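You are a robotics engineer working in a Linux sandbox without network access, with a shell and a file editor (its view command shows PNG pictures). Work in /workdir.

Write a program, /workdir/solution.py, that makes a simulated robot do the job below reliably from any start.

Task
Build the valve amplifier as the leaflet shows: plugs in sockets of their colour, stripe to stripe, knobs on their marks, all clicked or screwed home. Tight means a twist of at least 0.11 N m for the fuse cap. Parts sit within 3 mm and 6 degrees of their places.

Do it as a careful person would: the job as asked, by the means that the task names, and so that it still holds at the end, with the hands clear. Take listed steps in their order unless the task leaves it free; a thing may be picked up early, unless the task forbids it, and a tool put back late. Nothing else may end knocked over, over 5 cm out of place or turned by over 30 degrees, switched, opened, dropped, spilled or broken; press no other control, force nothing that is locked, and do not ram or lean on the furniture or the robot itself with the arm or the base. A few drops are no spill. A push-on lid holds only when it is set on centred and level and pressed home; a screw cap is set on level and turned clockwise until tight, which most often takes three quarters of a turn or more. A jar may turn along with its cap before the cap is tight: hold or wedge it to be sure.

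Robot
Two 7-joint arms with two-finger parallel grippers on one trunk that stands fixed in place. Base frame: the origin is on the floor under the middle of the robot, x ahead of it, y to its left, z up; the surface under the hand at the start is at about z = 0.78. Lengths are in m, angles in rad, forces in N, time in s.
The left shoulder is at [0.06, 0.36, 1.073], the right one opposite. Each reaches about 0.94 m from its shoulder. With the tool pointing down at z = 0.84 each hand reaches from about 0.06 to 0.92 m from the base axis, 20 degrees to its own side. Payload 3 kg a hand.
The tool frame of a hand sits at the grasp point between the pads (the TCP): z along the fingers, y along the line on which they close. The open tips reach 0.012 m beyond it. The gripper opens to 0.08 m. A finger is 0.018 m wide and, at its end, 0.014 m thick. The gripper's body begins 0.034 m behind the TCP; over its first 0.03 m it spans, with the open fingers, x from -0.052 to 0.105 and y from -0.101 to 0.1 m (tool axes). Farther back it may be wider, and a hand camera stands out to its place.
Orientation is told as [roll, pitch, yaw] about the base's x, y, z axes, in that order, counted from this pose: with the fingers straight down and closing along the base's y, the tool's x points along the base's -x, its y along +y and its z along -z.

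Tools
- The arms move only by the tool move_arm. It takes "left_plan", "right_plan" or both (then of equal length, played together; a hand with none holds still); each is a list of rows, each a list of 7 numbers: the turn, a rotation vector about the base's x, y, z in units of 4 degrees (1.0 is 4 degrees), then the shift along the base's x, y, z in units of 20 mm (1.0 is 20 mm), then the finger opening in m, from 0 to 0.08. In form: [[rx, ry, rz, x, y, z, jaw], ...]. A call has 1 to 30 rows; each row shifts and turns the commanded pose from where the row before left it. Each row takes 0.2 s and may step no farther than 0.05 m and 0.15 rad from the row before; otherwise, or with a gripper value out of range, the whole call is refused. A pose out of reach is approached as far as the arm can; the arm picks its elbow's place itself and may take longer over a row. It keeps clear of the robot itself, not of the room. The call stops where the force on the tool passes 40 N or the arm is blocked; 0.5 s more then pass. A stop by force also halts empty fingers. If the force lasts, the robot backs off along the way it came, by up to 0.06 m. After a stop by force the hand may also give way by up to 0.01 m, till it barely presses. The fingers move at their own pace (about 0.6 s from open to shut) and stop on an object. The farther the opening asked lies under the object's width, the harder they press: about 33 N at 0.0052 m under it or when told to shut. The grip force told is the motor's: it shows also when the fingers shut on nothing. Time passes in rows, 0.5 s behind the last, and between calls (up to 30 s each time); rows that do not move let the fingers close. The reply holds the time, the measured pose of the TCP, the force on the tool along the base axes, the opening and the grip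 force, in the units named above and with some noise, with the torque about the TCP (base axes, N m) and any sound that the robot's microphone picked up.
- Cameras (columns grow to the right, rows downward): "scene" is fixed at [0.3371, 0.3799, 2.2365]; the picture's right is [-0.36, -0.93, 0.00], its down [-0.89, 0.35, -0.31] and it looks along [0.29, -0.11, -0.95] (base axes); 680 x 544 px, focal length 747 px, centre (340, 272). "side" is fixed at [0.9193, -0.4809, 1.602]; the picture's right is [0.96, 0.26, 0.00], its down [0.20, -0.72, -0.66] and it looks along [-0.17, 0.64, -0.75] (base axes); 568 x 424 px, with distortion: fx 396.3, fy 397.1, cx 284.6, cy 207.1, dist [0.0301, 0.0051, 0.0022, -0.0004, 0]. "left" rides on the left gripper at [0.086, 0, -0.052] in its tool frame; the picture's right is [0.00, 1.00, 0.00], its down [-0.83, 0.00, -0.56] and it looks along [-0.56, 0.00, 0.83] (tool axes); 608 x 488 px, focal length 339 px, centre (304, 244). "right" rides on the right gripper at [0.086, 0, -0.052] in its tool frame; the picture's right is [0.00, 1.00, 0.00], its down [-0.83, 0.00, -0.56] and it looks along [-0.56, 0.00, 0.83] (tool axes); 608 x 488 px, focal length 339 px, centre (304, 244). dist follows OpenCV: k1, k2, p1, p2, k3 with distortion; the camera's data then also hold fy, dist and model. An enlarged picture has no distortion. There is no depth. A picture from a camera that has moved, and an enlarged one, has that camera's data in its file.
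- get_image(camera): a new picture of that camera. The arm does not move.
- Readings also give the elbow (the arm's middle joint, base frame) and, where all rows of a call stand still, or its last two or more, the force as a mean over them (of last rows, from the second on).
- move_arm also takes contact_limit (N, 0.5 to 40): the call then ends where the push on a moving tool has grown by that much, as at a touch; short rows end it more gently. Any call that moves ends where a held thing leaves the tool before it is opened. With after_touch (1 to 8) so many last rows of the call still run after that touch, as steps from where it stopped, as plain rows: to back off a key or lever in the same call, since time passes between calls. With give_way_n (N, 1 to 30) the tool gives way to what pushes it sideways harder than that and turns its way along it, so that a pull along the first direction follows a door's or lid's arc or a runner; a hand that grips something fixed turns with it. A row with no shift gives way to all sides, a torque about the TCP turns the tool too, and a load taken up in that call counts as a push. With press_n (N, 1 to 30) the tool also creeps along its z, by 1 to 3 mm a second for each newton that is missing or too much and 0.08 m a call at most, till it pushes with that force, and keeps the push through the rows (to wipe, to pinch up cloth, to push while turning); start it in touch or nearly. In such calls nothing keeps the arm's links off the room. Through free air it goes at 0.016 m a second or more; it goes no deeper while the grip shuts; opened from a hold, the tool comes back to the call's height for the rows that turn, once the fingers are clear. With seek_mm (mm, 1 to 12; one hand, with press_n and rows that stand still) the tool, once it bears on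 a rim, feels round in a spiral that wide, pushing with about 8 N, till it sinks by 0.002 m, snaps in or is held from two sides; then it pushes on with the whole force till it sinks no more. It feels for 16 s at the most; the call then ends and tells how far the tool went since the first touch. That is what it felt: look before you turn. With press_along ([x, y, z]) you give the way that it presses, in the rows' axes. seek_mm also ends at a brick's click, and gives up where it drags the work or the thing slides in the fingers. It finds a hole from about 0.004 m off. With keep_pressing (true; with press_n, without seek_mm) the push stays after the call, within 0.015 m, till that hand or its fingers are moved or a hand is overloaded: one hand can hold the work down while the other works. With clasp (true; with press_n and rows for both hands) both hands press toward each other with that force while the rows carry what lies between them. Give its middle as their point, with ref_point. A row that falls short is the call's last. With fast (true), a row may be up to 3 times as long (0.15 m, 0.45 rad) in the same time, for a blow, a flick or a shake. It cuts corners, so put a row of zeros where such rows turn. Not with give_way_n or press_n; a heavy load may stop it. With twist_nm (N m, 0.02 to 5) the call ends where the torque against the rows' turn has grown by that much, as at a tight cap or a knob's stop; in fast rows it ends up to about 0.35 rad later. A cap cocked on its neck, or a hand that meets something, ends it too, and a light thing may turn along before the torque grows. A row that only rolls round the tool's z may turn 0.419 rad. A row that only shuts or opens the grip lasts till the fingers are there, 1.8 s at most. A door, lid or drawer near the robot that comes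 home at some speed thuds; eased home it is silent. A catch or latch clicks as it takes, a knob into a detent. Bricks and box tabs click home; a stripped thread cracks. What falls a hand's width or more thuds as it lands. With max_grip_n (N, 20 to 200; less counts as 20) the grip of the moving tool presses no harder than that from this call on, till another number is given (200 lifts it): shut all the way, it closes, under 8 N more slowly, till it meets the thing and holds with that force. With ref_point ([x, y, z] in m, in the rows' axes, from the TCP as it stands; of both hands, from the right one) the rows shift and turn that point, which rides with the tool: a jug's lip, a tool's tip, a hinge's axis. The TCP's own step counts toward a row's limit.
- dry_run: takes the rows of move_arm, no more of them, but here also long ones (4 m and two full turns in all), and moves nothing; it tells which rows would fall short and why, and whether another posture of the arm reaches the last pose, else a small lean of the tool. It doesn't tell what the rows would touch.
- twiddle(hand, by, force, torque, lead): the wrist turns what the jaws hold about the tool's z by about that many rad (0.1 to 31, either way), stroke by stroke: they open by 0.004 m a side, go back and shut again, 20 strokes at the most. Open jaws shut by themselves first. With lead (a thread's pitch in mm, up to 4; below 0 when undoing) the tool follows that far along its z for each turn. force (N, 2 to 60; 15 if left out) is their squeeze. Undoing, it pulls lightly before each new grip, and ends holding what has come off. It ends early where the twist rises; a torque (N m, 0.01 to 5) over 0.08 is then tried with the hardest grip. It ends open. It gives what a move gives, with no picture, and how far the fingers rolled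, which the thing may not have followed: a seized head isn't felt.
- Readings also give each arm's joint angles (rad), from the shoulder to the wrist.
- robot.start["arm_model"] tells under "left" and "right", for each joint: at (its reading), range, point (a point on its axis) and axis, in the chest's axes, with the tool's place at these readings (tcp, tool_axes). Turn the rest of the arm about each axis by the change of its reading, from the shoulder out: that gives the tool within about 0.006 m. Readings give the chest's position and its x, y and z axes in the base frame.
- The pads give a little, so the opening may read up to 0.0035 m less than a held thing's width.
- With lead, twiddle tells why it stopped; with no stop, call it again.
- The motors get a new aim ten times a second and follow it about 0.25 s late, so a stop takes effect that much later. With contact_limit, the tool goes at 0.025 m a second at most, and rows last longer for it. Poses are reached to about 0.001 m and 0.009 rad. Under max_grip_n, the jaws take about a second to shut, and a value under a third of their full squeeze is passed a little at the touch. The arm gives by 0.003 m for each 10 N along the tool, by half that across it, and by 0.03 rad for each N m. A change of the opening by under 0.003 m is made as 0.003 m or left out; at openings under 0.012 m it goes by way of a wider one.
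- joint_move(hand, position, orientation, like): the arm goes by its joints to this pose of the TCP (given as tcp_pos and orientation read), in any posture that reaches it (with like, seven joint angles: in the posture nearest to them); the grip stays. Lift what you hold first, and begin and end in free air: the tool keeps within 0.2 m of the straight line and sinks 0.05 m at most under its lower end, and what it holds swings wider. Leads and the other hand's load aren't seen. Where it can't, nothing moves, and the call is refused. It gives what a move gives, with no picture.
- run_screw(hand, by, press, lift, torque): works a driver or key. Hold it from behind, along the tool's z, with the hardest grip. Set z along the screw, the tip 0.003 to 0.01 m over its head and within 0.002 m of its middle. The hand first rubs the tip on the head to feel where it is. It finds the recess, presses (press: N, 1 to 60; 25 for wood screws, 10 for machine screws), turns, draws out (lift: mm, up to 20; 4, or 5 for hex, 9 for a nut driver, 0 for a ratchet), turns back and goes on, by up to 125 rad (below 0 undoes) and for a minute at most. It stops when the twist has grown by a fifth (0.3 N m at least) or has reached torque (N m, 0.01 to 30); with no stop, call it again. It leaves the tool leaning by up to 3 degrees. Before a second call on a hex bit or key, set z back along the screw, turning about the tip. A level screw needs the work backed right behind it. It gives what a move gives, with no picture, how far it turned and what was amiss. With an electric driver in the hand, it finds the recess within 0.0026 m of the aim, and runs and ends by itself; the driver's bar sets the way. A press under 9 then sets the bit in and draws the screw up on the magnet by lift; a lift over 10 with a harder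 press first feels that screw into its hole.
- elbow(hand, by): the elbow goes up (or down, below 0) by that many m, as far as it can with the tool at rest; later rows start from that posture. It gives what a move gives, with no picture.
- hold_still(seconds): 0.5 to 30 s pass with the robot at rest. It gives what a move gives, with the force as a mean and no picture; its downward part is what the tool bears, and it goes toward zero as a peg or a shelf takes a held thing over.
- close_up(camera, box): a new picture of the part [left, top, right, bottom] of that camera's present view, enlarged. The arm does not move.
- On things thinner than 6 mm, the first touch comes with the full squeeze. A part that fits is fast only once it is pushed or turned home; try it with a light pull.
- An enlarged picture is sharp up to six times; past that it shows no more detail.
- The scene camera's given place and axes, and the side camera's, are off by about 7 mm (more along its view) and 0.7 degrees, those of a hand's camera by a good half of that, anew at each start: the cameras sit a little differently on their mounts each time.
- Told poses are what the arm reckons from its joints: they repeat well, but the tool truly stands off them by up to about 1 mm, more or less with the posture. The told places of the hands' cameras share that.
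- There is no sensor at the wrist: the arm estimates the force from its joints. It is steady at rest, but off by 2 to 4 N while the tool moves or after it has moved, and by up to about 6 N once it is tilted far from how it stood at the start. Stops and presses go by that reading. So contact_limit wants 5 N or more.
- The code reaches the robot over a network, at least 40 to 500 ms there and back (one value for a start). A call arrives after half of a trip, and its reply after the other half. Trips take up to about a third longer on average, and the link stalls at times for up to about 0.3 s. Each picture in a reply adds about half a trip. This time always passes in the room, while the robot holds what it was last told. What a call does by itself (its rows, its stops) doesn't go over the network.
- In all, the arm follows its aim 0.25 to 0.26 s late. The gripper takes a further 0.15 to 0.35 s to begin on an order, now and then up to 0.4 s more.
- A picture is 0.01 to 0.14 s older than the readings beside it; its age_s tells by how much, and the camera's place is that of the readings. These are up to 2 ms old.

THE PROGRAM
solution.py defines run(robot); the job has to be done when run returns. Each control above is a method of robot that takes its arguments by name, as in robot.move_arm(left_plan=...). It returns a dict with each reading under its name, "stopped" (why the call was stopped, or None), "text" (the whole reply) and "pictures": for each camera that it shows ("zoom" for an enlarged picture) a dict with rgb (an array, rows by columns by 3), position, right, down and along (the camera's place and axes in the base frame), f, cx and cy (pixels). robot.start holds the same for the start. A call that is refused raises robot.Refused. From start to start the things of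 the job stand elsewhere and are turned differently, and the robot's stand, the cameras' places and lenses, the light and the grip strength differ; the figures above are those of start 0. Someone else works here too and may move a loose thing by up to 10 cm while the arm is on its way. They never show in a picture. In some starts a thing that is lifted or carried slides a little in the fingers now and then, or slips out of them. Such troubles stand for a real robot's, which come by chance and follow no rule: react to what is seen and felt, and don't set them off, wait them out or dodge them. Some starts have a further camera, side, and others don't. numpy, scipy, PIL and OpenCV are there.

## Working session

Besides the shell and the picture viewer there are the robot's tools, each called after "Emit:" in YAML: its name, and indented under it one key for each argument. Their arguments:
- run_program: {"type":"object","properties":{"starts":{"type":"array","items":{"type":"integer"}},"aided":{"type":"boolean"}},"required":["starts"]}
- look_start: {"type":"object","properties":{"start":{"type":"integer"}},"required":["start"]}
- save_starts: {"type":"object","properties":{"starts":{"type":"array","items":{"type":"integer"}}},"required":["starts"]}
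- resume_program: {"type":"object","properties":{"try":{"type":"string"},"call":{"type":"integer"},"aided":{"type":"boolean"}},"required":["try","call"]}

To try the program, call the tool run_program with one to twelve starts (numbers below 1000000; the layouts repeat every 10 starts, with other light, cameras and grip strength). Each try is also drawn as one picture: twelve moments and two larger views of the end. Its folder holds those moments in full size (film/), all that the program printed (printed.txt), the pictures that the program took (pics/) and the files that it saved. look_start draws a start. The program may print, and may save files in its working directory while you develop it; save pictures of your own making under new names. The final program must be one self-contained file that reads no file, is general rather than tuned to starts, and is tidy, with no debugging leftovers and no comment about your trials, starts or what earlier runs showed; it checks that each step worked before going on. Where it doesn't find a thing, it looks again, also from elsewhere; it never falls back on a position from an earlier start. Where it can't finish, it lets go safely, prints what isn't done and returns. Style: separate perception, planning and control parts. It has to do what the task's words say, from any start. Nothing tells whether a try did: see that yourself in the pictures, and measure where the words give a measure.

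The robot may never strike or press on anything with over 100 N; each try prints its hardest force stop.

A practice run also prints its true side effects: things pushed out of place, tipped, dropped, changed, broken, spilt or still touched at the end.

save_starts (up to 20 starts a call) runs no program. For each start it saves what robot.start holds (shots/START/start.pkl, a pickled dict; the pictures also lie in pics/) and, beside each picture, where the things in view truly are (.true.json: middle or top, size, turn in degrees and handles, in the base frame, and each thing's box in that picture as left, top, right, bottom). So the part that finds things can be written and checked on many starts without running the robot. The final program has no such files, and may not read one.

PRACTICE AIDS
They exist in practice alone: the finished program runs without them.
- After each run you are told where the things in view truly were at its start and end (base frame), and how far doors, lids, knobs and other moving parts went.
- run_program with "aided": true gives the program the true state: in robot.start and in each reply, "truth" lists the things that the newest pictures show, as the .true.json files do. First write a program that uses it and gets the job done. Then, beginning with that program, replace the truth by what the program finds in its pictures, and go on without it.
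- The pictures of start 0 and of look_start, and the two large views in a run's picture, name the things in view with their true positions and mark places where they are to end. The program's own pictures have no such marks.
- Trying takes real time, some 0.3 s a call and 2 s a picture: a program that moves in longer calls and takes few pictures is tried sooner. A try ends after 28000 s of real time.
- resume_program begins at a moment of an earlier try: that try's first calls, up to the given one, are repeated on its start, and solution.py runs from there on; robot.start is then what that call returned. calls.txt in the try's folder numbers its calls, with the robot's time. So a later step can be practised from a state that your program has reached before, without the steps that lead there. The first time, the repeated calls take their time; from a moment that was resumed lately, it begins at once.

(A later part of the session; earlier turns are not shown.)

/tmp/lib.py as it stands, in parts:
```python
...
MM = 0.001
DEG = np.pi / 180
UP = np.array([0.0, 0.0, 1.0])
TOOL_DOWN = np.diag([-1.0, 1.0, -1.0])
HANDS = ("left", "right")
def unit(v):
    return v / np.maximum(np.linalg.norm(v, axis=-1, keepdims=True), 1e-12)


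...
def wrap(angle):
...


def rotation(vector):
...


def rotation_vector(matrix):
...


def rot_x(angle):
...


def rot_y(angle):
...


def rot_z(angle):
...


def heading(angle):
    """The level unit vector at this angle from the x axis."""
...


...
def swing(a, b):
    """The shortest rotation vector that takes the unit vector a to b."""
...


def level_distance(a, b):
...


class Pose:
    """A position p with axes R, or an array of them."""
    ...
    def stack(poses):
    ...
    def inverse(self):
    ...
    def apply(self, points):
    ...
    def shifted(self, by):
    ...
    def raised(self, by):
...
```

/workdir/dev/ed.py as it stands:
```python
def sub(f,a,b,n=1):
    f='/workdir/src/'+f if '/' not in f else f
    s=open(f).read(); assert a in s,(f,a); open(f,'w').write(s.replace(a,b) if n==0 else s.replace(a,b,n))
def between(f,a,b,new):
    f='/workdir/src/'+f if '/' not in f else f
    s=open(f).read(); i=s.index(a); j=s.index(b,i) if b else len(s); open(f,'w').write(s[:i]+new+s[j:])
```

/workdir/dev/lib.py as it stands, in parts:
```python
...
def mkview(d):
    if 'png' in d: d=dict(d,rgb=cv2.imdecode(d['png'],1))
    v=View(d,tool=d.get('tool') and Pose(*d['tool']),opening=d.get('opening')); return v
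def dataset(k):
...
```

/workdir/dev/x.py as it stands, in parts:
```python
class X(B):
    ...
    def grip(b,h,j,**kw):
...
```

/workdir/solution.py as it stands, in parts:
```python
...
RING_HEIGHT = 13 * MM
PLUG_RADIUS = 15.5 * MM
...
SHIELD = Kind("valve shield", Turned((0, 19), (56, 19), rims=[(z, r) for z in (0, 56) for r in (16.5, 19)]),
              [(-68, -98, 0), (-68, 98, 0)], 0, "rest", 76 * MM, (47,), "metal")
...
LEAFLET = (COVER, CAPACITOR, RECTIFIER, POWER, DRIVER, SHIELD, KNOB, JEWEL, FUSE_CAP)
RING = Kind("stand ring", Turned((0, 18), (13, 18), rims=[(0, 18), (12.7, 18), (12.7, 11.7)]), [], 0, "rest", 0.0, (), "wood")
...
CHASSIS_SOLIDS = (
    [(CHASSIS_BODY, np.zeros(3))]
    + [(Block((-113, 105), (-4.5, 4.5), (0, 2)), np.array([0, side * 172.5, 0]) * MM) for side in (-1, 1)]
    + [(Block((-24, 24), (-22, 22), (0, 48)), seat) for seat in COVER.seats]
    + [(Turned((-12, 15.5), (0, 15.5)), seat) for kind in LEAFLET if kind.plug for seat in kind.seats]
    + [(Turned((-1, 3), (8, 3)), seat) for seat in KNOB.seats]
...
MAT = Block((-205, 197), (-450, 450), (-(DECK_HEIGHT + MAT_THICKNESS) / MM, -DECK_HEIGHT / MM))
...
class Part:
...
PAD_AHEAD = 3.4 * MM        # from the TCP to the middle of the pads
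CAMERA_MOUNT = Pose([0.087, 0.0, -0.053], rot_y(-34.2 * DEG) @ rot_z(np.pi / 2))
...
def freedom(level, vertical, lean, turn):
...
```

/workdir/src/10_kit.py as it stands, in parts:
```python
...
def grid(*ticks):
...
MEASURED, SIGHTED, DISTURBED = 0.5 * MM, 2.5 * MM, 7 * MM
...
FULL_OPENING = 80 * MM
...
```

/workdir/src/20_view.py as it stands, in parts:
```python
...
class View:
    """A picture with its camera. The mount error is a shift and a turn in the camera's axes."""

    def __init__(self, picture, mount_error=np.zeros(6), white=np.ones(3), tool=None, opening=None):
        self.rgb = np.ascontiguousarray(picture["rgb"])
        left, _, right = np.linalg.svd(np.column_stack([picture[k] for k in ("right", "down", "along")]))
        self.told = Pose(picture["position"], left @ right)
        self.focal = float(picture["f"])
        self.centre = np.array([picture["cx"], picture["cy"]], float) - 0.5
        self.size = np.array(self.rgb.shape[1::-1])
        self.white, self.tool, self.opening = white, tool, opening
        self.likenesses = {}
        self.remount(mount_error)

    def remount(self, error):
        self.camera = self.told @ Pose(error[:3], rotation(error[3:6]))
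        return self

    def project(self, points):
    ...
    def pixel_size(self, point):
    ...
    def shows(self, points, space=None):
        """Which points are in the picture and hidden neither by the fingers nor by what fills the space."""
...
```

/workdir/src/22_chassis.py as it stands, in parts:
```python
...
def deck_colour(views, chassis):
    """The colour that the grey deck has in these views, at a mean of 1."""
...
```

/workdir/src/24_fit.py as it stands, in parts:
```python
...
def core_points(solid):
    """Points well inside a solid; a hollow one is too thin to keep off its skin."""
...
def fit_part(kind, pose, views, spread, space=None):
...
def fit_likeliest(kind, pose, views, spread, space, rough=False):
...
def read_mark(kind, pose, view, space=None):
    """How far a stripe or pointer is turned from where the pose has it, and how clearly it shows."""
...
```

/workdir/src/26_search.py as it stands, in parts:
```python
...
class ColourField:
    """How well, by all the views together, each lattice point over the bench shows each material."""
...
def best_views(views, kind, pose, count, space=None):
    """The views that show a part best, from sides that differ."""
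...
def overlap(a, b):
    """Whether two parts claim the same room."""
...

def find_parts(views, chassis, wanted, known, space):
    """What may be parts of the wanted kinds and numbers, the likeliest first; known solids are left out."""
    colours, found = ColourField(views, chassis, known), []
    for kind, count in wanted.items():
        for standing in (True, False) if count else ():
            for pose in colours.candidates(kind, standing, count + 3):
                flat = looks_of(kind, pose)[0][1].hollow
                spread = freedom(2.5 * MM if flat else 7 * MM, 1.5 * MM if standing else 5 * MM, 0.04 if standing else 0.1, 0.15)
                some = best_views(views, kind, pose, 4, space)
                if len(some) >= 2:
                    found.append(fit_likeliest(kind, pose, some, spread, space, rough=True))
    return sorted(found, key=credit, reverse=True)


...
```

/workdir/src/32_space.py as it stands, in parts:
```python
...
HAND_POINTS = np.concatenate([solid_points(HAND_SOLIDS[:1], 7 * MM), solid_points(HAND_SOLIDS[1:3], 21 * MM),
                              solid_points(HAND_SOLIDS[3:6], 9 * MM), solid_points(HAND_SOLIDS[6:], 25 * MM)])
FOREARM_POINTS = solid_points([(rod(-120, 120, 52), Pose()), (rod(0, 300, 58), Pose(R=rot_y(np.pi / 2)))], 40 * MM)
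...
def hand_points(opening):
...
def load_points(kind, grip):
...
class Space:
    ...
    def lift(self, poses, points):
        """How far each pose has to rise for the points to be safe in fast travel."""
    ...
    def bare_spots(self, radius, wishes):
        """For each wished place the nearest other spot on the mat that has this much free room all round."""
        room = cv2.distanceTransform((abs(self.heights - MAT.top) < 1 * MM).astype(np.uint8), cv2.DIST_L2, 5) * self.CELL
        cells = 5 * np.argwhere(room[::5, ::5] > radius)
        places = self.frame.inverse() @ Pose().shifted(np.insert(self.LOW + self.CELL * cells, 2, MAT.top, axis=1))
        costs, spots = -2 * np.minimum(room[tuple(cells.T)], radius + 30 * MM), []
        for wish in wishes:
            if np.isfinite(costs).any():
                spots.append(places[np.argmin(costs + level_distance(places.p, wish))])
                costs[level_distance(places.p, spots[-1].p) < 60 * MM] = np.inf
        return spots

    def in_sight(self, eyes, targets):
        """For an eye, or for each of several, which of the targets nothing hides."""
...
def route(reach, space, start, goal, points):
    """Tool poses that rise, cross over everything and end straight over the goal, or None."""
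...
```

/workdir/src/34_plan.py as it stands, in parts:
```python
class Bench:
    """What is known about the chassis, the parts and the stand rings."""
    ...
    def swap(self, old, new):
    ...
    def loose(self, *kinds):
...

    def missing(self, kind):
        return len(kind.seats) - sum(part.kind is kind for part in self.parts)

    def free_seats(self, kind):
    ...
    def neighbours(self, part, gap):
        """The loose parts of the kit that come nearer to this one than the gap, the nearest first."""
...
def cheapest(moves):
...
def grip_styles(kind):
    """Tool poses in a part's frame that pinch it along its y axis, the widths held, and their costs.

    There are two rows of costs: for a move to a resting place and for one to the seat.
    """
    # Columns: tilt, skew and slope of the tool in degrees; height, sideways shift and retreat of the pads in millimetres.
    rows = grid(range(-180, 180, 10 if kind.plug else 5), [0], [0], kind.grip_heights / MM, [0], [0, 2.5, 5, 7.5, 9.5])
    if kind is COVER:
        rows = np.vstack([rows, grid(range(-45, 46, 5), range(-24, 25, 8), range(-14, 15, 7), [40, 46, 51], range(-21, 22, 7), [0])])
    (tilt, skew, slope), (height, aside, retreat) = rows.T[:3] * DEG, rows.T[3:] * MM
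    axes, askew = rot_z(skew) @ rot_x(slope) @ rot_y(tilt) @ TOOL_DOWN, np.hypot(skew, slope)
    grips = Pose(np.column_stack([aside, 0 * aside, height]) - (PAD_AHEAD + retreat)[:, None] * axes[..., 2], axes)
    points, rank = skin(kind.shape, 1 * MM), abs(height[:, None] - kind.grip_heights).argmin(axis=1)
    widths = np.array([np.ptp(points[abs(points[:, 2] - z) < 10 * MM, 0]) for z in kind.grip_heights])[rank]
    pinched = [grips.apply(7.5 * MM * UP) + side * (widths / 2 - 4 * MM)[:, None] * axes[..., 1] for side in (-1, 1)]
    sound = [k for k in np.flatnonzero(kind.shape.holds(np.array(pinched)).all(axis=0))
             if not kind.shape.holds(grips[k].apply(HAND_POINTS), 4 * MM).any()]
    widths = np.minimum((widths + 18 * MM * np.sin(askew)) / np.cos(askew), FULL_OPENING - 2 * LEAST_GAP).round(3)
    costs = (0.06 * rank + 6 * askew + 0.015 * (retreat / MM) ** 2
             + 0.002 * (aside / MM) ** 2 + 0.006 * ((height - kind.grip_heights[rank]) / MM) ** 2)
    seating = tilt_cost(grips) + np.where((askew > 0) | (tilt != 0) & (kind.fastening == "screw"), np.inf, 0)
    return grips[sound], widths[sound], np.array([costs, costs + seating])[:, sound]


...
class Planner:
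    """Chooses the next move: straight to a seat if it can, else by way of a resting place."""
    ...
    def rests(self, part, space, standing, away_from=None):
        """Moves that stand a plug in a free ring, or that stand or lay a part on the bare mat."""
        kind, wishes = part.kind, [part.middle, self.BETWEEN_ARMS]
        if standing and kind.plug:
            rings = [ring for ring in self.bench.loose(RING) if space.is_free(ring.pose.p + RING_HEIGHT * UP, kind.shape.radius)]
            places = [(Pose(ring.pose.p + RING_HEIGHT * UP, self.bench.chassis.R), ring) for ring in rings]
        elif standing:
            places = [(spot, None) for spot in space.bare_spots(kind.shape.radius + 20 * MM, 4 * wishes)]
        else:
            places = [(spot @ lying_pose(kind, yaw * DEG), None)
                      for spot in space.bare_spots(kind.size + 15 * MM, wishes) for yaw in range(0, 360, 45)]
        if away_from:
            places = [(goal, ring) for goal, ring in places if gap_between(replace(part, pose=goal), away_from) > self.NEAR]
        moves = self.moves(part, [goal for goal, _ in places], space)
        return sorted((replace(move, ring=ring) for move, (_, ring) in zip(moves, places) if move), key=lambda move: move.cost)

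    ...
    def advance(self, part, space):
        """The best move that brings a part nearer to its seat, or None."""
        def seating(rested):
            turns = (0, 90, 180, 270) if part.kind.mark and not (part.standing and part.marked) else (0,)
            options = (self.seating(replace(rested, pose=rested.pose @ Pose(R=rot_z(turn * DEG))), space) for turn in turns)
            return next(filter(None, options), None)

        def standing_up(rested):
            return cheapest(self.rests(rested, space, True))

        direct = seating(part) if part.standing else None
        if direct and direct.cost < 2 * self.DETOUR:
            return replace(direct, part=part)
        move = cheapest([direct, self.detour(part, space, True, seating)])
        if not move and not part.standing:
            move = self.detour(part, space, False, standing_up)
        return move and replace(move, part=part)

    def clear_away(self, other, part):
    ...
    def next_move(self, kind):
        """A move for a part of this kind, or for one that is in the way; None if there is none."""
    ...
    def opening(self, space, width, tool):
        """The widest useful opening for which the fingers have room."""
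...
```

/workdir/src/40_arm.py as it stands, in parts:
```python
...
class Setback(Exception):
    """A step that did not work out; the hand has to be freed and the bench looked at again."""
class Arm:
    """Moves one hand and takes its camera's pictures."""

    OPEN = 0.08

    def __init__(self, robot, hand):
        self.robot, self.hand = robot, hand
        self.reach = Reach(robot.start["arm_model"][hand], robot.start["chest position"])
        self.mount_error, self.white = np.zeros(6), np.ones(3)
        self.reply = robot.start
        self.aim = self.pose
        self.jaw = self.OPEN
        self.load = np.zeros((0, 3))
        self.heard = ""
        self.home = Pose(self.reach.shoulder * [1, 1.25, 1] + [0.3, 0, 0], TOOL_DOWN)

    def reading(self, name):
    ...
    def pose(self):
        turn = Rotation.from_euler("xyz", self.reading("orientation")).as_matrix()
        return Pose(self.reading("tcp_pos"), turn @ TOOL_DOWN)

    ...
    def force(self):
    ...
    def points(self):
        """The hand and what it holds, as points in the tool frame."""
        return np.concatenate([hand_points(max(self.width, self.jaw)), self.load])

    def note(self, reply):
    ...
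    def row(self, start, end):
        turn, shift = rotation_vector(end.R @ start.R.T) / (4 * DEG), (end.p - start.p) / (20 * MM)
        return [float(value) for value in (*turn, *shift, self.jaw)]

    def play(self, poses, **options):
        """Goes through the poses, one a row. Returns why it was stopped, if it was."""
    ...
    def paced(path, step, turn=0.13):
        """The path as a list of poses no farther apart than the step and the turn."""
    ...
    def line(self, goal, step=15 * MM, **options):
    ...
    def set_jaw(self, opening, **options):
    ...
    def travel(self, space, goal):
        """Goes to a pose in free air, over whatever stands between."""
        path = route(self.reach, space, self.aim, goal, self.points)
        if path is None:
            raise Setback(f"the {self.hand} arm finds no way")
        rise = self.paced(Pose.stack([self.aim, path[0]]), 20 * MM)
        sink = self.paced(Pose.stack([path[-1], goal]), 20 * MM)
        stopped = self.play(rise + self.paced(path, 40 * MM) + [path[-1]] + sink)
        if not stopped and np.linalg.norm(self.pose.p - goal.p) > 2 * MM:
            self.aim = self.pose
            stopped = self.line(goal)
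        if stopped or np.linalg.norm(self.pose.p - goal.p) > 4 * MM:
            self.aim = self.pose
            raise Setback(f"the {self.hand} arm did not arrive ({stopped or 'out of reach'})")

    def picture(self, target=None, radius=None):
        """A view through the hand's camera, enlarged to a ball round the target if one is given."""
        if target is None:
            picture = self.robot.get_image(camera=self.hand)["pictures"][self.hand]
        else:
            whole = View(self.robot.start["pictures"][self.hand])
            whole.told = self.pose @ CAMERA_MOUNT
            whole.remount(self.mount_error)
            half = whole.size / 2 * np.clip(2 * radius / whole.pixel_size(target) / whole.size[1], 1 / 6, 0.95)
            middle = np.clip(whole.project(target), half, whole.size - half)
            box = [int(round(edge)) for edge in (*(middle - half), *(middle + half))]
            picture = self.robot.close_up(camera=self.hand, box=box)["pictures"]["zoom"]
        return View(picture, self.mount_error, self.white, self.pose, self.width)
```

```bash
cd /workdir/dev && python - <<'E'
from ed import *
f='34_plan.py'
sub(f,'space.bare_spots(kind.shape.radius + 20 * MM','space.bare_spots(kind.width / 2 + 12 * MM')
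sub(f,'space.bare_spots(kind.size + 15 * MM','space.bare_spots(kind.size + 6 * MM')
sub('32_space.py','cv2.DIST_L2, 5','cv2.DIST_C, 3')
sub(f,'''        return move and replace(move, part=part)
''','''        if not move:
            move = cheapest(self.rests(part, space, True))
            move = move if move and (move.cost > 4 * self.DETOUR or not part.standing) else None
        return move and replace(move, part=part)
''')
f='40_arm.py'
sub(f,'''    OPEN = 0.08

''','')
sub(f,'self.OPEN','FULL_OPENING',0)
sub(f,'''        self.reply = robot.start
''','''        self.frame = Pose()     # brings what this arm reckons into line with the other one
        self.reply = robot.start
''')
sub(f,'return Pose(self.reading("tcp_pos"), turn @ TOOL_DOWN)','return self.frame @ Pose(self.reading("tcp_pos"), turn @ TOOL_DOWN)')
sub(f,'''        turn, shift = rotation_vector(end.R @ start.R.T) / (4 * DEG), (end.p - start.p) / (20 * MM)
        return [float(value) for value in (*turn, *shift, self.jaw)]
''','''        turn, shift = rotation_vector(end.R @ start.R.T) / (4 * DEG), (end.p - start.p) / (20 * MM)
        return [float(value) for value in (*turn @ self.frame.R, *shift @ self.frame.R, self.jaw)]
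''')
sub(f,'''        self.load = np.zeros((0, 3))
''','''        self.load = None        # the kind of part in the hand, and the tool's pose in that part's frame
''')
sub(f,'''        return np.concatenate([hand_points(max(self.width, self.jaw)), self.load])
''','''        points = hand_points(round(max(self.width, self.jaw), 3))
        return np.concatenate([points, load_points(*self.load)]) if self.load else points
''')
sub(f,'rise + self.paced(path, 40 * MM)','rise + [path[0]] + self.paced(path, 40 * MM)')
between(f,'    def picture(self',None,'''    def over(self, space, pose):
        """The lowest pose straight over this one from which the hand may travel."""
        return pose.raised(space.lift(Pose.stack([pose]), self.points)[0])

    def lower(self, goal, heights, tip=np.zeros(3), limit=9):
        """Sinks to each of these heights over the goal, steering the tip. Returns whether something stopped it."""
        for height in heights:
            lag = rotation(np.clip(rotation_vector(self.aim.R @ self.pose.R.T), -0.01, 0.01) / 2)
            drift = np.clip(self.aim.p - self.pose.p, -1.5 * MM, 1.5 * MM) / 2
            if self.line(Pose(goal.p + drift + height * UP, lag @ goal.R), 4 * MM, contact_limit=limit):
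                return True
        return False

    def picture(self, target=None, radius=None):
        """A view through the hand's camera, enlarged to a ball round the target if one is given."""
        if target is None:
            picture = self.robot.get_image(camera=self.hand)["pictures"][self.hand]
        else:
            whole = View(self.robot.start["pictures"][self.hand])
            whole.told = self.pose @ CAMERA_MOUNT
            whole.remount(self.mount_error)
            half = whole.size / 2 * np.clip(2 * radius / whole.pixel_size(target) / whole.size[1], 1 / 6, 0.95)
            middle = np.clip(whole.project(target), half, whole.size - half)
            box = [int(round(edge)) for edge in (*(middle - half), *(middle + half))]
            picture = self.robot.close_up(camera=self.hand, box=box)["pictures"]["zoom"]
        view = View(picture, self.white, self.pose, self.width)
        view.told = self.frame @ view.told
        return view.remount(self.mount_error)


class Crew:
    """The two arms, of which only one is over the bench at a time."""

    def __init__(self, robot):
        self.arms = {hand: Arm(robot, hand) for hand in HANDS}

    def park(self, space, but=None):
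        for arm in self.arms.values():
            if arm.hand != but and np.linalg.norm(arm.aim.p - arm.home.p) > 10 * MM:
                arm.travel(space, arm.home)

    def call(self, hand, space):
        self.park(space, but=hand)
        return self.arms[hand]


''')
sub(f,', tip=np.zeros(3), limit=9',', limit=9')
sub(f,', steering the tip.',', making up for the arm\'s lag.')
sub('20_view.py','picture, mount_error=np.zeros(6), white','picture, white')
sub('20_view.py','        self.remount(mount_error)\n','        self.camera = self.told\n')
E
cat > ../src/36_sight.py <<'E'
# ---- Where to look from --------------------------------------------------------------

UNSEEN_HEIGHT = 0.11        # how tall something may be that has not been found yet


def viewpoints(reach, space, target, distances):
    """Reachable, clear tool poses whose camera has the target in view."""
    yaw, pitch, above, distance = grid(
        np.arange(0, 360, 15) * DEG, np.array([-40, -28, -14, 0, 14, 28]) * DEG, np.array([4, 18]) * DEG, distances).T
    axes = rot_z(yaw) @ rot_y(pitch) @ TOOL_DOWN
    direction = -(axes @ CAMERA_MOUNT.R @ rot_x(above))[..., 2]
    tools = Pose(target + distance[:, None] * direction - axes @ CAMERA_MOUNT.p, axes)
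    ease = np.minimum(reach.posture(tools).ease, reach.posture(tools.raised(0.03)).ease)
    tools = tools[(ease > 0.5) & (direction[:, 2] > 0.45)]
    tools = tools[(space.frame @ tools).apply(HAND_POINTS[::9])[..., 0].max(axis=1) < MAT.high[0] - 50 * MM]
    tools = tools[space.lift(tools, hand_points(FULL_OPENING)[::2]) == 0]
    return tools[space.lift(reach.posture(tools).forearm, FOREARM_POINTS) == 0]


def eye_directions(tools, target):
    return unit(tools.apply(CAMERA_MOUNT.p) - target)


def calibration_tour(reach, space, chassis):
    """Tool poses that show the chassis from sides that differ as much as possible."""
    tools, traits = [], []
    for side in (-1, 1):
        target = chassis.apply([0, side * 0.09, 0])
        some = viewpoints(reach, space, target, [0.27])
        tools.append(some[eye_directions(some, target)[:, 2] > 0.62])
        traits.append(np.column_stack([tools[-1].R[..., 0], 2 * tools[-1].axis, np.full(len(tools[-1]), side / 2)]))
    tools, traits, chosen = Pose.stack(tools), np.concatenate(traits), [0]
    while len(chosen) < 8:
        chosen.append(np.argmax(np.linalg.norm(traits[:, None] - traits[chosen], axis=2).min(axis=1)))
    return sorted(tools[chosen], key=lambda tool: reach.posture(tool).roll)


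def survey_tour(reach, space, chassis, slant):
    """Tool poses that show this arm's half of the bench from above, leaning toward the slant."""
    side, tour = np.sign(reach.shoulder[1]), []
    for x, y in [(-12, 4), (14, 4), (14, 18), (12, 33), (10, 50), (-12, 52), (-12, 36), (-12, 20)]:
        target = chassis.apply([x / 100, side * y / 100, MAT.top])
        tools = viewpoints(reach, space, target, [0.33])
        if len(tools):
            turning = abs(reach.posture(tools).roll - np.mean(reach.roll_range))
            tour.append(tools[np.argmax(eye_directions(tools, target) @ unit(UP + slant) - 0.02 * turning)])
    return tour


def close_tour(reach, space, surroundings, part):
    """Tool poses for close views of a part, each adding the most to those before it."""
    tools = viewpoints(reach, space, part.middle, [0.16, 0.2, 0.25, 0.31])
    eyes, directions = tools.apply(CAMERA_MOUNT.p), eye_directions(tools, part.middle)
    posture = reach.posture(tools)
    worth = (surroundings.in_sight(eyes, part.pose.apply(part.kind.shape.hull[::3])).mean(axis=1)
             - 1.5 * np.linalg.norm(eyes - part.middle, axis=1) + 0.2 * posture.ease
             - 0.04 * abs(posture.roll - np.mean(reach.roll_range)) - 2 * (directions[:, 2] - 0.82) ** 2)
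    sides = np.zeros((len(tools), 1), bool)
    if part.kind.plug and part.standing:
        outward = heading(np.arange(24) * 15 * DEG)
        sides = (directions @ outward.T > 0.3) & surroundings.in_sight(eyes, part.pose.p + PLUG_RADIUS * outward + 8 * MM * UP)
    novelty = np.full(len(tools), 0.9)
    for _ in range(min(len(tools), 6)):
        best = np.argmax(worth + novelty + 1.5 * sides.mean(axis=1))
        yield tools[best]
        novelty = np.minimum(novelty, np.linalg.norm(directions - directions[best], axis=1))
        sides &= ~sides[best]


E
python - <<'E'
from ed import *
between('32_space.py','def viewpoints',None,'')
E
cat > ../src/42_lookout.py <<'E'
class Lookout:
    """Takes the pictures that keep the model of the bench true."""

    PLAUSIBLE, FOUND, SURE = 0.15, 0.33, 0.45       # grades of a part's score
    CLEAR_MARK = 0.35

    def __init__(self, robot, crew):
        self.robot, self.crew = robot, crew
        self.bench, self.surveys = Bench(self.find_chassis()), 0
        for hand in HANDS:
            self.calibrate(hand)

    def find_chassis(self):
        def views():
            yield from (View(self.robot.start["pictures"][camera]) for camera in (*HANDS, "scene"))
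            for arm in self.crew.arms.values():
                arm.line(arm.home, 30 * MM)
            yield View(self.robot.get_image(camera="scene")["pictures"]["scene"])
            for arm in self.crew.arms.values():
                for inward in (0.0, 0.5, 1.0):
                    arm.line(arm.home.shifted([0.25, -inward * arm.home.p[1], 0]), 30 * MM)
                    yield arm.picture()
                arm.line(arm.home, 30 * MM)

        for chassis in map(spot_chassis, views()):
            if chassis is not None:
                return chassis
        raise Setback("the chassis was not found")

    def calibrate(self, hand):
        """Finds how a hand's camera sits on its mount, and where its arm reckons the chassis to be."""
        bench, views = self.bench, []
        space = bench.space(floor=UNSEEN_HEIGHT)
        arm = self.crew.call(hand, space)
        for _ in self.visits(arm, space, calibration_tour(arm.reach, space, bench.chassis)):
            views.append(arm.picture())
        arm.mount_error, chassis, count = calibrate(views, bench.chassis, [4 * MM, 0.007, 30 * MM, 0.1])
        if count < 3:
            raise Setback(f"the {hand} camera could not make out the chassis")
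        arm.white = deck_colour(views, chassis)
        if hand == HANDS[0]:
            bench.chassis = chassis
        arm.frame = bench.chassis @ chassis.inverse()
        arm.aim = arm.frame @ arm.aim

    @staticmethod
    def visits(arm, space, tour):
        """Brings the hand to each pose of a tour that it can get to."""
        arm.jaw = FULL_OPENING
        for tool in tour:
            if route(arm.reach, space, arm.aim, tool, arm.points) is not None:
                arm.travel(space, tool)
                yield tool

    def survey(self):
        """Looks over the whole bench for the loose parts, from another side each time."""
        bench, views = self.bench, []
        slant = 0.35 * heading(2.4 * self.surveys) * (self.surveys > 0)
        self.surveys += 1
        space = bench.space(floor=UNSEEN_HEIGHT)
        for hand in reversed(HANDS):
            arm = self.crew.call(hand, space)
            views += [arm.picture() for _ in self.visits(arm, space, survey_tour(arm.reach, space, bench.chassis, slant))]
        before = bench.loose(*LEAFLET)
        bench.parts = [part for part in bench.parts if part not in before]
        wanted = {kind: bench.missing(kind) for kind in LEAFLET} | {RING: 9}
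        for part in find_parts(views, bench.chassis, wanted, before, bench.built(), bench.space()):
            self.admit(part)

    def admit(self, part):
        """Adds a find to the bench if it is missing there, after a close look if it is doubtful."""
        def welcome(part):
            lacking = part.kind is RING or self.bench.missing(part.kind)
            return lacking and not any(overlap(part, other) for other in self.bench.parts)

        if part.score < (self.FOUND if part.kind is RING else self.PLAUSIBLE) or not welcome(part):
            return
        if part.score < self.SURE or part.kind is SHIELD and not part.standing:
            part = self.examine(replace(part, doubt=DISTURBED if part.score < self.FOUND else SIGHTED), floor=UNSEEN_HEIGHT)
        if part and welcome(part):
            self.bench.swap(None, replace(part, doubt=SIGHTED))
            if part.kind.plug and part.pose.lean < 10 * DEG:
                self.admit(Part(RING, Pose(part.pose.p - RING_HEIGHT * UP), self.SURE))

    def examine(self, part, hand=None, floor=0.0):
        """The part as close views show it, or None if they do not. A hand that is to take it also reads its mark."""
        arms, kind = self.crew.arms, part.kind
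        space, surroundings = self.bench.space(floor=floor), self.bench.space(part)
        nearest = min(arms, key=lambda hand: level_distance(arms[hand].reach.shoulder, part.middle))
        arm, views, found = self.crew.call(hand or nearest, space), [], None
        for _ in self.visits(arm, space, close_tour(arm.reach, space, surroundings, part)):
            views.append(arm.picture(part.middle, kind.size + 2 * part.doubt + 6 * MM))
            if len(views) < 2:
                continue
            found = measure(part, views, surroundings)
            unread = hand and kind.mark and found.standing and not found.marked
            if found.score < self.PLAUSIBLE or not unread and (found.score > self.SURE or len(views) > 2):
                break
        return found if found and found.score > self.FOUND else None

    def in_place(self, arm, part):
        """Whether one picture from where the hand is now agrees that the part is at its pose."""
        view = arm.picture(part.middle, part.kind.size + 12 * MM)
        return confirms(view, part, self.bench.space(part))


E
cat > ../src/28_measure.py <<'E'
# ---- Measuring a part whose place is roughly known -----------------------------------

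CLEAR_MARK = 0.35           # the least contrast at which a stripe or pointer counts as seen


def with_mark(part, views, space=None):
    """The part, turned so that its stripe or pointer is where the views show it."""
    readings = [read_mark(part.kind, part.pose, view, space) for view in views] if part.kind.mark else []
    clearest, contrast = max(readings, key=lambda reading: reading[1], default=(0, 0))
    if contrast < CLEAR_MARK:
        return part
    offsets, weights = np.array([(wrap(turn - clearest), c ** 2 * (c > CLEAR_MARK)) for turn, c in readings]).T
    turn = clearest + np.average(offsets, weights=weights * (abs(offsets) < 10 * DEG))
    return replace(part, pose=part.pose @ Pose(R=rot_z(turn)), marked=True)


def measure(part, views, space):
    """The part as several close views show it. One that stands nearly upright is taken to stand flat."""
    kind, doubt = part.kind, max(part.doubt, SIGHTED)
    spread = freedom(doubt, 2 * MM, 0.04 if part.standing else 15 * doubt, 25 * doubt)
    found = fit_likeliest(kind, part.pose, views, spread, space, rough=doubt > SIGHTED)
    if found.pose.lean < 5 * DEG:
        upright = found.pose.turned(swing(found.pose.axis, UP), found.middle)
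        flat = fit_part(kind, upright, views, freedom(1 * MM, 1 * MM, 0, 0.03), space)
        found = flat if flat.score > 0.96 * found.score else found
    return replace(with_mark(found, views, space) if found.standing else found, doubt=MEASURED)


def confirms(view, part, space):
    """Whether a view agrees that a part is at its pose, or at least shows too little of that place to deny it."""
    if view.shows(part.pose.apply(core_points(part.kind.shape)), space).mean() < 0.35:
        return True
    found = fit_part(part.kind, part.pose, [view], freedom(1 * MM, 0.3 * MM, 0.005, 0.02), space)
    return found.score > 0.25 and level_distance(found.middle, part.middle) < 2.5 * MM


def measure_held(part, view):
    """A part in the hand as that hand's camera shows it. It can only slide and swivel between the pads."""
    def spread(slide, swivel):
        turns = view.tool.R * [0.01, swivel, 0.01]
        shifts = np.cross(turns.T, part.middle - view.tool.apply(PAD_AHEAD * UP)).T
        return np.block([[view.tool.R * [slide, 0.3 * MM, slide], shifts], [np.zeros((3, 3)), turns]])

    firm, slid = (fit_part(part.kind, part.pose, [view], spread(*doubts)) for doubts in ((0.8 * MM, 0.02), (5 * MM, 0.15)))
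    return with_mark(slid if slid.score > 1.15 * firm.score else firm, [view])


E
python - <<'E'
from ed import *
f='26_search.py'
between(f,'def find_parts','''    for kind, count in wanted''','''def find_parts(views, chassis, wanted, earlier, built, space):
    """What may be loose parts of the wanted kinds and numbers, the likeliest first. Earlier finds are tried too."""
    known = [(shape, chassis @ Pose(place)) for shape, place in CHASSIS_SOLIDS] + [(part.kind.shape, part.pose) for part in built]
    colours, found = ColourField(views, chassis, known), []
    for part in earlier:
        some = best_views(views, part.kind, part.pose, 4, space)
        if some:
            found.append(fit_part(part.kind, part.pose, some, freedom(2 * MM, 1 * MM, 0.02, 0.04), space))
''')
sub('34_plan.py','''    def missing(self''','''    def built(self):
        return [part for part in self.parts if part.seat is not None]

    def missing(self''')
sub('42_lookout.py','    CLEAR_MARK = 0.35\n','')
E
cat > ../src/44_fitter.py <<'E'
class Fitter:
    """Carries out one move: takes the part, brings it over and sets it down or builds it in."""

    PUSHES = (30, 36)       # forces in newtons for a first and a second try at a push fit
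    TIGHT = 0.15            # the twist in newton metres that the fuse cap is given
    PITCH = 1.5             # of its thread, in millimetres

    def __init__(self, move, crew, planner, lookout):
        self.move, self.kind, self.planner, self.lookout, self.bench = move, move.part.kind, planner, lookout, planner.bench
        self.arm = crew.call(move.hand, self.bench.space())
        self.grip = move.grip

    def run(self):
        self.take()
        try:
            self.bring()
            if self.move.seat is None:
                self.set_down(self.move.goal)
            else:
                self.build_in()
        except Setback:
            if self.holding:
                self.put_back()
            raise

    @property
    def holding(self):
        return self.arm.jaw == 0 and 0.6 * self.move.width < self.arm.width < self.move.width + 3 * MM

    @property
    def held(self):
        return Part(self.kind, self.arm.pose @ self.grip.inverse())

    @property
    def height(self):
        return self.held.pose.p[2] - self.move.goal.p[2]

    def require(self, condition, failure):
        if not condition:
            raise Setback(f"the {self.kind.name} {failure}")

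    def take(self):
        arm, part = self.arm, self.move.part
        tool = part.pose @ self.grip
        arm.jaw = self.planner.opening(self.bench.space(part), self.move.width, tool)
        arm.travel(self.bench.space(), arm.over(self.bench.space(), tool))
        self.require(self.lookout.in_place(arm, part), "is no longer where it was")
        self.require(not arm.lower(tool, [(arm.aim.p[2] - tool.p[2]) * 0.6, 0]), "could not be reached")
        arm.set_jaw(0)
        self.require(self.holding, "was not gripped")
        self.bench.swap(part, None)
        for other in self.bench.neighbours(part, 20 * MM):
            if not other.standing:
                self.bench.swap(other, replace(other, doubt=DISTURBED))
        arm.load = self.kind, self.grip

    def bring(self):
        """Carries the part over its goal and sees how it sits in the fingers there."""
        arm, space = self.arm, self.bench.space()
        arm.travel(space, arm.over(space, self.move.goal @ self.grip))
        self.require(self.holding, "slipped out")
        held = measure_held(self.held, arm.picture(self.held.middle, self.kind.size + 12 * MM))
        self.grip = held.pose.inverse() @ arm.pose
        arm.load = self.kind, self.grip
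        arm.line(arm.over(space, self.move.goal @ self.grip), 8 * MM)

    def put_back(self):
        space = self.bench.space()
        self.arm.travel(space, self.arm.over(space, self.move.part.pose @ self.grip))
        self.set_down(self.move.part.pose)

    def set_down(self, goal):
        self.arm.lower(goal @ self.grip, [13 * MM, -12 * MM], limit=7)
        self.let_go(replace(self.held, doubt=SIGHTED if self.held.standing else DISTURBED))

    def let_go(self, part):
        arm = self.arm
        arm.line(arm.pose, 5 * MM)
        arm.set_jaw(self.planner.opening(self.bench.space(), self.move.width, arm.pose))
        arm.load = None
        self.bench.swap(None, part)
        arm.line(arm.over(self.bench.space(), arm.aim), 8 * MM)

    def build_in(self):
        self.enter()
        if self.kind.fastening == "snap":
            self.require(any(self.push_home(force) for force in self.PUSHES), "did not click home")
        elif self.kind.fastening == "screw":
            self.screw_home()
        part = Part(self.kind, self.move.goal, doubt=MEASURED, seat=self.move.seat)
        self.let_go(part)
        if not self.lookout.in_place(self.arm, part):
            print("not seen in place")

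    def enter(self):
        """Lowers the part into or onto its counterpart, feeling round if it comes to bear on the rim."""
        arm, lead_in = self.arm, self.kind.lead_in
        entered = 3 * MM if self.kind.fastening == "rest" else lead_in - 3 * MM
        offsets = [np.zeros(3), *heading(np.arange(5) * 144 * DEG) * 1.5 * MM, *heading(np.arange(8) * 135 * DEG) * 3 * MM]
        for offset in offsets:
            arm.lower((self.move.goal @ self.grip).shifted(offset), [lead_in + 10 * MM, lead_in + 3 * MM, -12 * MM], limit=10)
            self.require(self.holding, "slipped out")
            if self.height < entered:
                return
            arm.line(arm.pose.raised(lead_in + 15 * MM - self.height), 8 * MM)
        self.require(False, "does not go in")

    def push_home(self, force):
        """Pushes till the part clicks or the force is reached. Where no click was heard, a light pull tells if it is fast."""
        arm = self.arm
        arm.heard = ""
        for _ in range(15):
            if "snap" in arm.heard or arm.force[2] > force or arm.play([arm.aim.raised(-2.5 * MM)]):
                break
        if "snap" in arm.heard:
            return True
        arm.line(arm.pose, 5 * MM)
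        before = self.height
        arm.line(arm.aim.raised(3.5 * MM))
        return self.height < before + 1.2 * MM

    def screw_home(self):
        """Turns the cap in strokes short enough for the hand to clear its neighbours, till it is tight twice running."""
        arm, tight, turned = self.arm, 0, 0.0
        start, stroke = self.planner.stroke(arm.hand, self.bench.space(), self.kind, self.move.goal @ self.grip)
        top = arm.pose.p[2]
        while tight < 2:
            self.require(turned < 35, "does not come tight")
            sunk = min(turned / (2 * np.pi) * self.PITCH, 4.5) * MM
            arm.line(Pose([*start.p[:2], top - sunk], start.R))
            stopped = arm.note(arm.robot.twiddle(hand=arm.hand, by=stroke, force=15, torque=self.TIGHT, lead=self.PITCH))
            arm.aim, arm.jaw = arm.pose, arm.width
            tight, turned = tight + 1 if stopped and "torque asked" in stopped else 0, turned + stroke


E
cat > ../src/46_run.py <<'E'
class Builder:
    """Works through the leaflet."""

    TRIES = 12              # setbacks that one step of the leaflet may have

    def __init__(self, robot):
        self.crew = Crew(robot)
        self.lookout = Lookout(robot, self.crew)
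        self.bench = self.lookout.bench
        self.planner = Planner(self.bench, {hand: arm.reach for hand, arm in self.crew.arms.items()})

    def build(self):
        self.lookout.survey()
        for kind in LEAFLET:
            for attempt in range(self.TRIES):
                try:
                    self.fit_all(kind)
                    break
                except Setback as setback:
                    print(f"Setback: {setback}.")
                    self.planner.whim = 0.3 * attempt
                    self.recover()
            else:
                return
            self.planner.whim = 0.0

    def fit_all(self, kind):
        for _ in range(25):
            if not self.bench.free_seats(kind):
                return
            if self.bench.missing(kind):
                raise Setback(f"a {kind.name} has not been found")
            Fitter(self.choose_move(kind), self.crew, self.planner, self.lookout).run()
        raise Setback(f"the {kind.name} gets no nearer to its seat")

    def choose_move(self, kind):
        """Plans a move, and plans it again after a close look at the things that it depends on."""
        for part in self.bench.loose(*LEAFLET):
            if part.doubt > SIGHTED:
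                self.refresh(part)
        while True:
            move = self.planner.next_move(kind)
            if not move:
                raise Setback(f"no way was found to take a {kind.name}")
            unmeasured = [part for part in (move.ring, move.part) if part and part.doubt > MEASURED]
            if not unmeasured:
                return move
            for part in unmeasured:
                self.refresh(part, move.hand)

    def refresh(self, part, hand=None):
        if not self.bench.swap(part, self.lookout.examine(part, hand)):
            raise Setback(f"a {part.kind.name} is not where it was")

    def recover(self):
        """Frees the hands and looks at the bench anew."""
        for arm in self.crew.arms.values():
            arm.aim, arm.load = arm.pose, None
            if arm.jaw == 0:
                arm.set_jaw(arm.width + 10 * MM)
        self.lookout.survey()


def run(robot):
    builder = Builder(robot)
    builder.build()
    builder.crew.park(builder.bench.space())
    print("Left:", [kind.name for kind in LEAFLET if builder.bench.free_seats(kind)])
E
cat > log.py <<'E'


# ---------------- dev logging ----------------
import pickle, time, traceback, builtins
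np.set_printoptions(precision=4, suppress=True, linewidth=200)
_T0=time.time(); _LOG=open('log.txt','w'); _REC=open('rec.pkl','wb'); _S=dict(truth=None,calls=0,t=0,n=0,seen={})
def log(*a): builtins.print('%4d %5.0f c%d'%(time.time()-_T0,_S['t'],_S['calls']),*a,file=_LOG,flush=True)
def print(*a): log('>>>',*a); builtins.print(*a)
def dumpv(v): return dict(png=cv2.imencode('.jpg',v.rgb,[cv2.IMWRITE_JPEG_QUALITY,98,cv2.IMWRITE_JPEG_SAMPLING_FACTOR,cv2.IMWRITE_JPEG_SAMPLING_FACTOR_444])[1],position=v.camera.p,right=v.camera.R[:,0],down=v.camera.R[:,1],along=v.camera.R[:,2],f=v.focal,cx=v.centre[0]+.5,cy=v.centre[1]+.5,tool=None if v.tool is None else (v.tool.p,v.tool.R),opening=v.opening,white=v.white)
def dumpp(q): return q and (q.kind.name,q.pose.p,q.pose.R,q.score,q.doubt,q.seat,q.marked)
def rec(what,views,*parts):
    b=_S.get('bench'); _S['n']+=1
    pickle.dump(dict(n=_S['n'],what=what,views=[dumpv(v) for v in views],parts=[dumpp(q) for q in parts],truth=_S['truth'],call=_S['calls'],chassis=(b.chassis.p,b.chassis.R),bench=[dumpp(q) for q in b.parts]),_REC); _REC.flush(); return '#%d'%_S['n']
def err(q):
    T=[t for t in _S['truth'] or [] if t['name']==q.kind.name and np.linalg.norm(q.middle-t['centre'])<.025]
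    if not T: return ''
    t=min(T,key=lambda t:np.linalg.norm(q.middle-t['centre']))
    return 'ERR %s lean %.0f/%d%s'%(((q.middle-t['centre'])/MM).round(1),q.pose.lean/DEG,t['tilt'],' yaw %.1f'%(wrap(q.kind.symmetry*(q.pose.yaw-(t['yaw']+90)*DEG))/q.kind.symmetry/DEG) if q.kind.symmetry and q.standing else '')
def pd(q): return 'None' if not q else '%s %s s%.2f%s %s'%(q.kind.name,q.middle.round(3),q.score,' M' if q.marked else '',err(q))
class Spy:
    def __init__(s,r): s.r=r; s.start=r.start; s.Refused=r.Refused
    def __getattr__(s,n):
        def f(**k):
            o=getattr(s.r,n)(**k); _S['calls']+=1; _S['t']=o.get('time_s',_S['t'])
            if n in('get_image','close_up'): _S['truth']=o.get('truth')
            h=[l for l in o['text'].splitlines() if l.startswith('heard')]
            if h or o['stopped'] and 'contact' not in o['stopped']: log('   !',n,*h,(o['stopped'] or '')[:150])
            return o
        return f
def wrapf(owner,name,after):
    g=globals(); f=g[name] if owner is None else getattr(owner,name)
    def w(*a,**k):
        t=time.time(); r=f(*a,**k); _S['dt']=time.time()-t; after(r,*a,**k); return r
    g.__setitem__(name,w) if owner is None else setattr(owner,name,w)
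wrapf(Bench,'__init__',lambda r,s,*a:_S.update(bench=s))
wrapf(Lookout,'calibrate',lambda r,s,h:log('calib',h,(s.crew.arms[h].mount_error/MM).round(1),s.bench.chassis.p,'%.4f'%s.bench.chassis.yaw,s.crew.arms[h].white.round(2)))
wrapf(None,'find_parts',lambda r,v,*a,**k:log('search',rec('survey',v,*r),len(v),len(r),'%.0fs'%_S['dt']))
wrapf(Lookout,'survey',lambda r,s,*a,**k:log('surveyed: missing',[k.name for k in LEAFLET if s.bench.missing(k)],'rings',len(s.bench.loose(RING))))
wrapf(None,'measure',lambda r,q,v,*a,**k:_S.update(m=(v,q,r)))
def _ex(r,s,q,*a,**k):
    v,q0,f=_S.pop('m',([],q,None)); log('examine',rec('examine',v,q,f),len(v),'OK' if r else 'REJECT','from s%.2f'%q.score,pd(f))
wrapf(Lookout,'examine',_ex)
wrapf(None,'fit_part',lambda r,*a,**k:_S.update(f=r,f0=_S.get('f')))
wrapf(None,'confirms',lambda r,v,q,sp:log('  confirm',rec('confirm',[v],q,_S['f']),r,'d%.1f'%(level_distance(q.middle,_S['f'].middle)/MM),pd(_S['f'])))
wrapf(None,'measure_held',lambda r,q,v,*a:log('  held',rec('held',[v],q,r),'s%.2f/%.2f'%(_S['f0'].score,_S['f'].score),'d',((r.pose.p-q.pose.p)/MM).round(1),(rotation_vector(r.pose.R@q.pose.R.T)/DEG).round(1),'M' if r.marked else '',err(r),'prior',err(q)))
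wrapf(Planner,'next_move',lambda m,s,k:log('plan %.0fs'%_S['dt'],m and '%s %s %s -> %s tilt %d/%d cost %.1f grip %s'%(m.part.kind.name,m.part.middle.round(3),m.hand,'ring' if m.ring else 'mat' if m.seat is None else m.seat,180.5-(m.part.pose@m.grip).lean/DEG,180.5-(m.goal@m.grip).lean/DEG,m.cost,(m.grip.p/MM).round())))
wrapf(Arm,'lower',lambda r,s,g,*a,**k:log('  lower',r,((s.pose.p-g.p)/MM).round(1),(rotation_vector(s.pose.R@g.R.T)/DEG).round(1),s.force,s.width))
wrapf(Fitter,'take',lambda r,s:log('  taken',s.arm.width,s.move.width,s.arm.reading('grasp_force')))
wrapf(Fitter,'push_home',lambda r,s,f:log('  push',r,'h%.1f'%(s.height/MM),s.arm.force))
_run=run
def run(robot):
    try: _run(Spy(robot))
    except BaseException: log(traceback.format_exc()); builtins.print(traceback.format_exc()[-500:])
    log('end')
E
cat > build.sh <<'E'
#!/bin/sh
cd /workdir; if [ "$1" = final ]; then cat src/*.py > solution.py; else cat src/*.py dev/log.py $1 > solution.py; fi; python -c "import ast;ast.parse(open('solution.py').read())"
E
chmod +x build.sh; sed -i 's/TRIES = 12 /TRIES = 3 /' ../src/46_run.py; ./build.sh; sed -i 's/v=View(d,tool=/v=View(d,d.get("white",np.ones(3)),tool=/' lib.py; python -c "import lib"
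```

```text
(no output)
```

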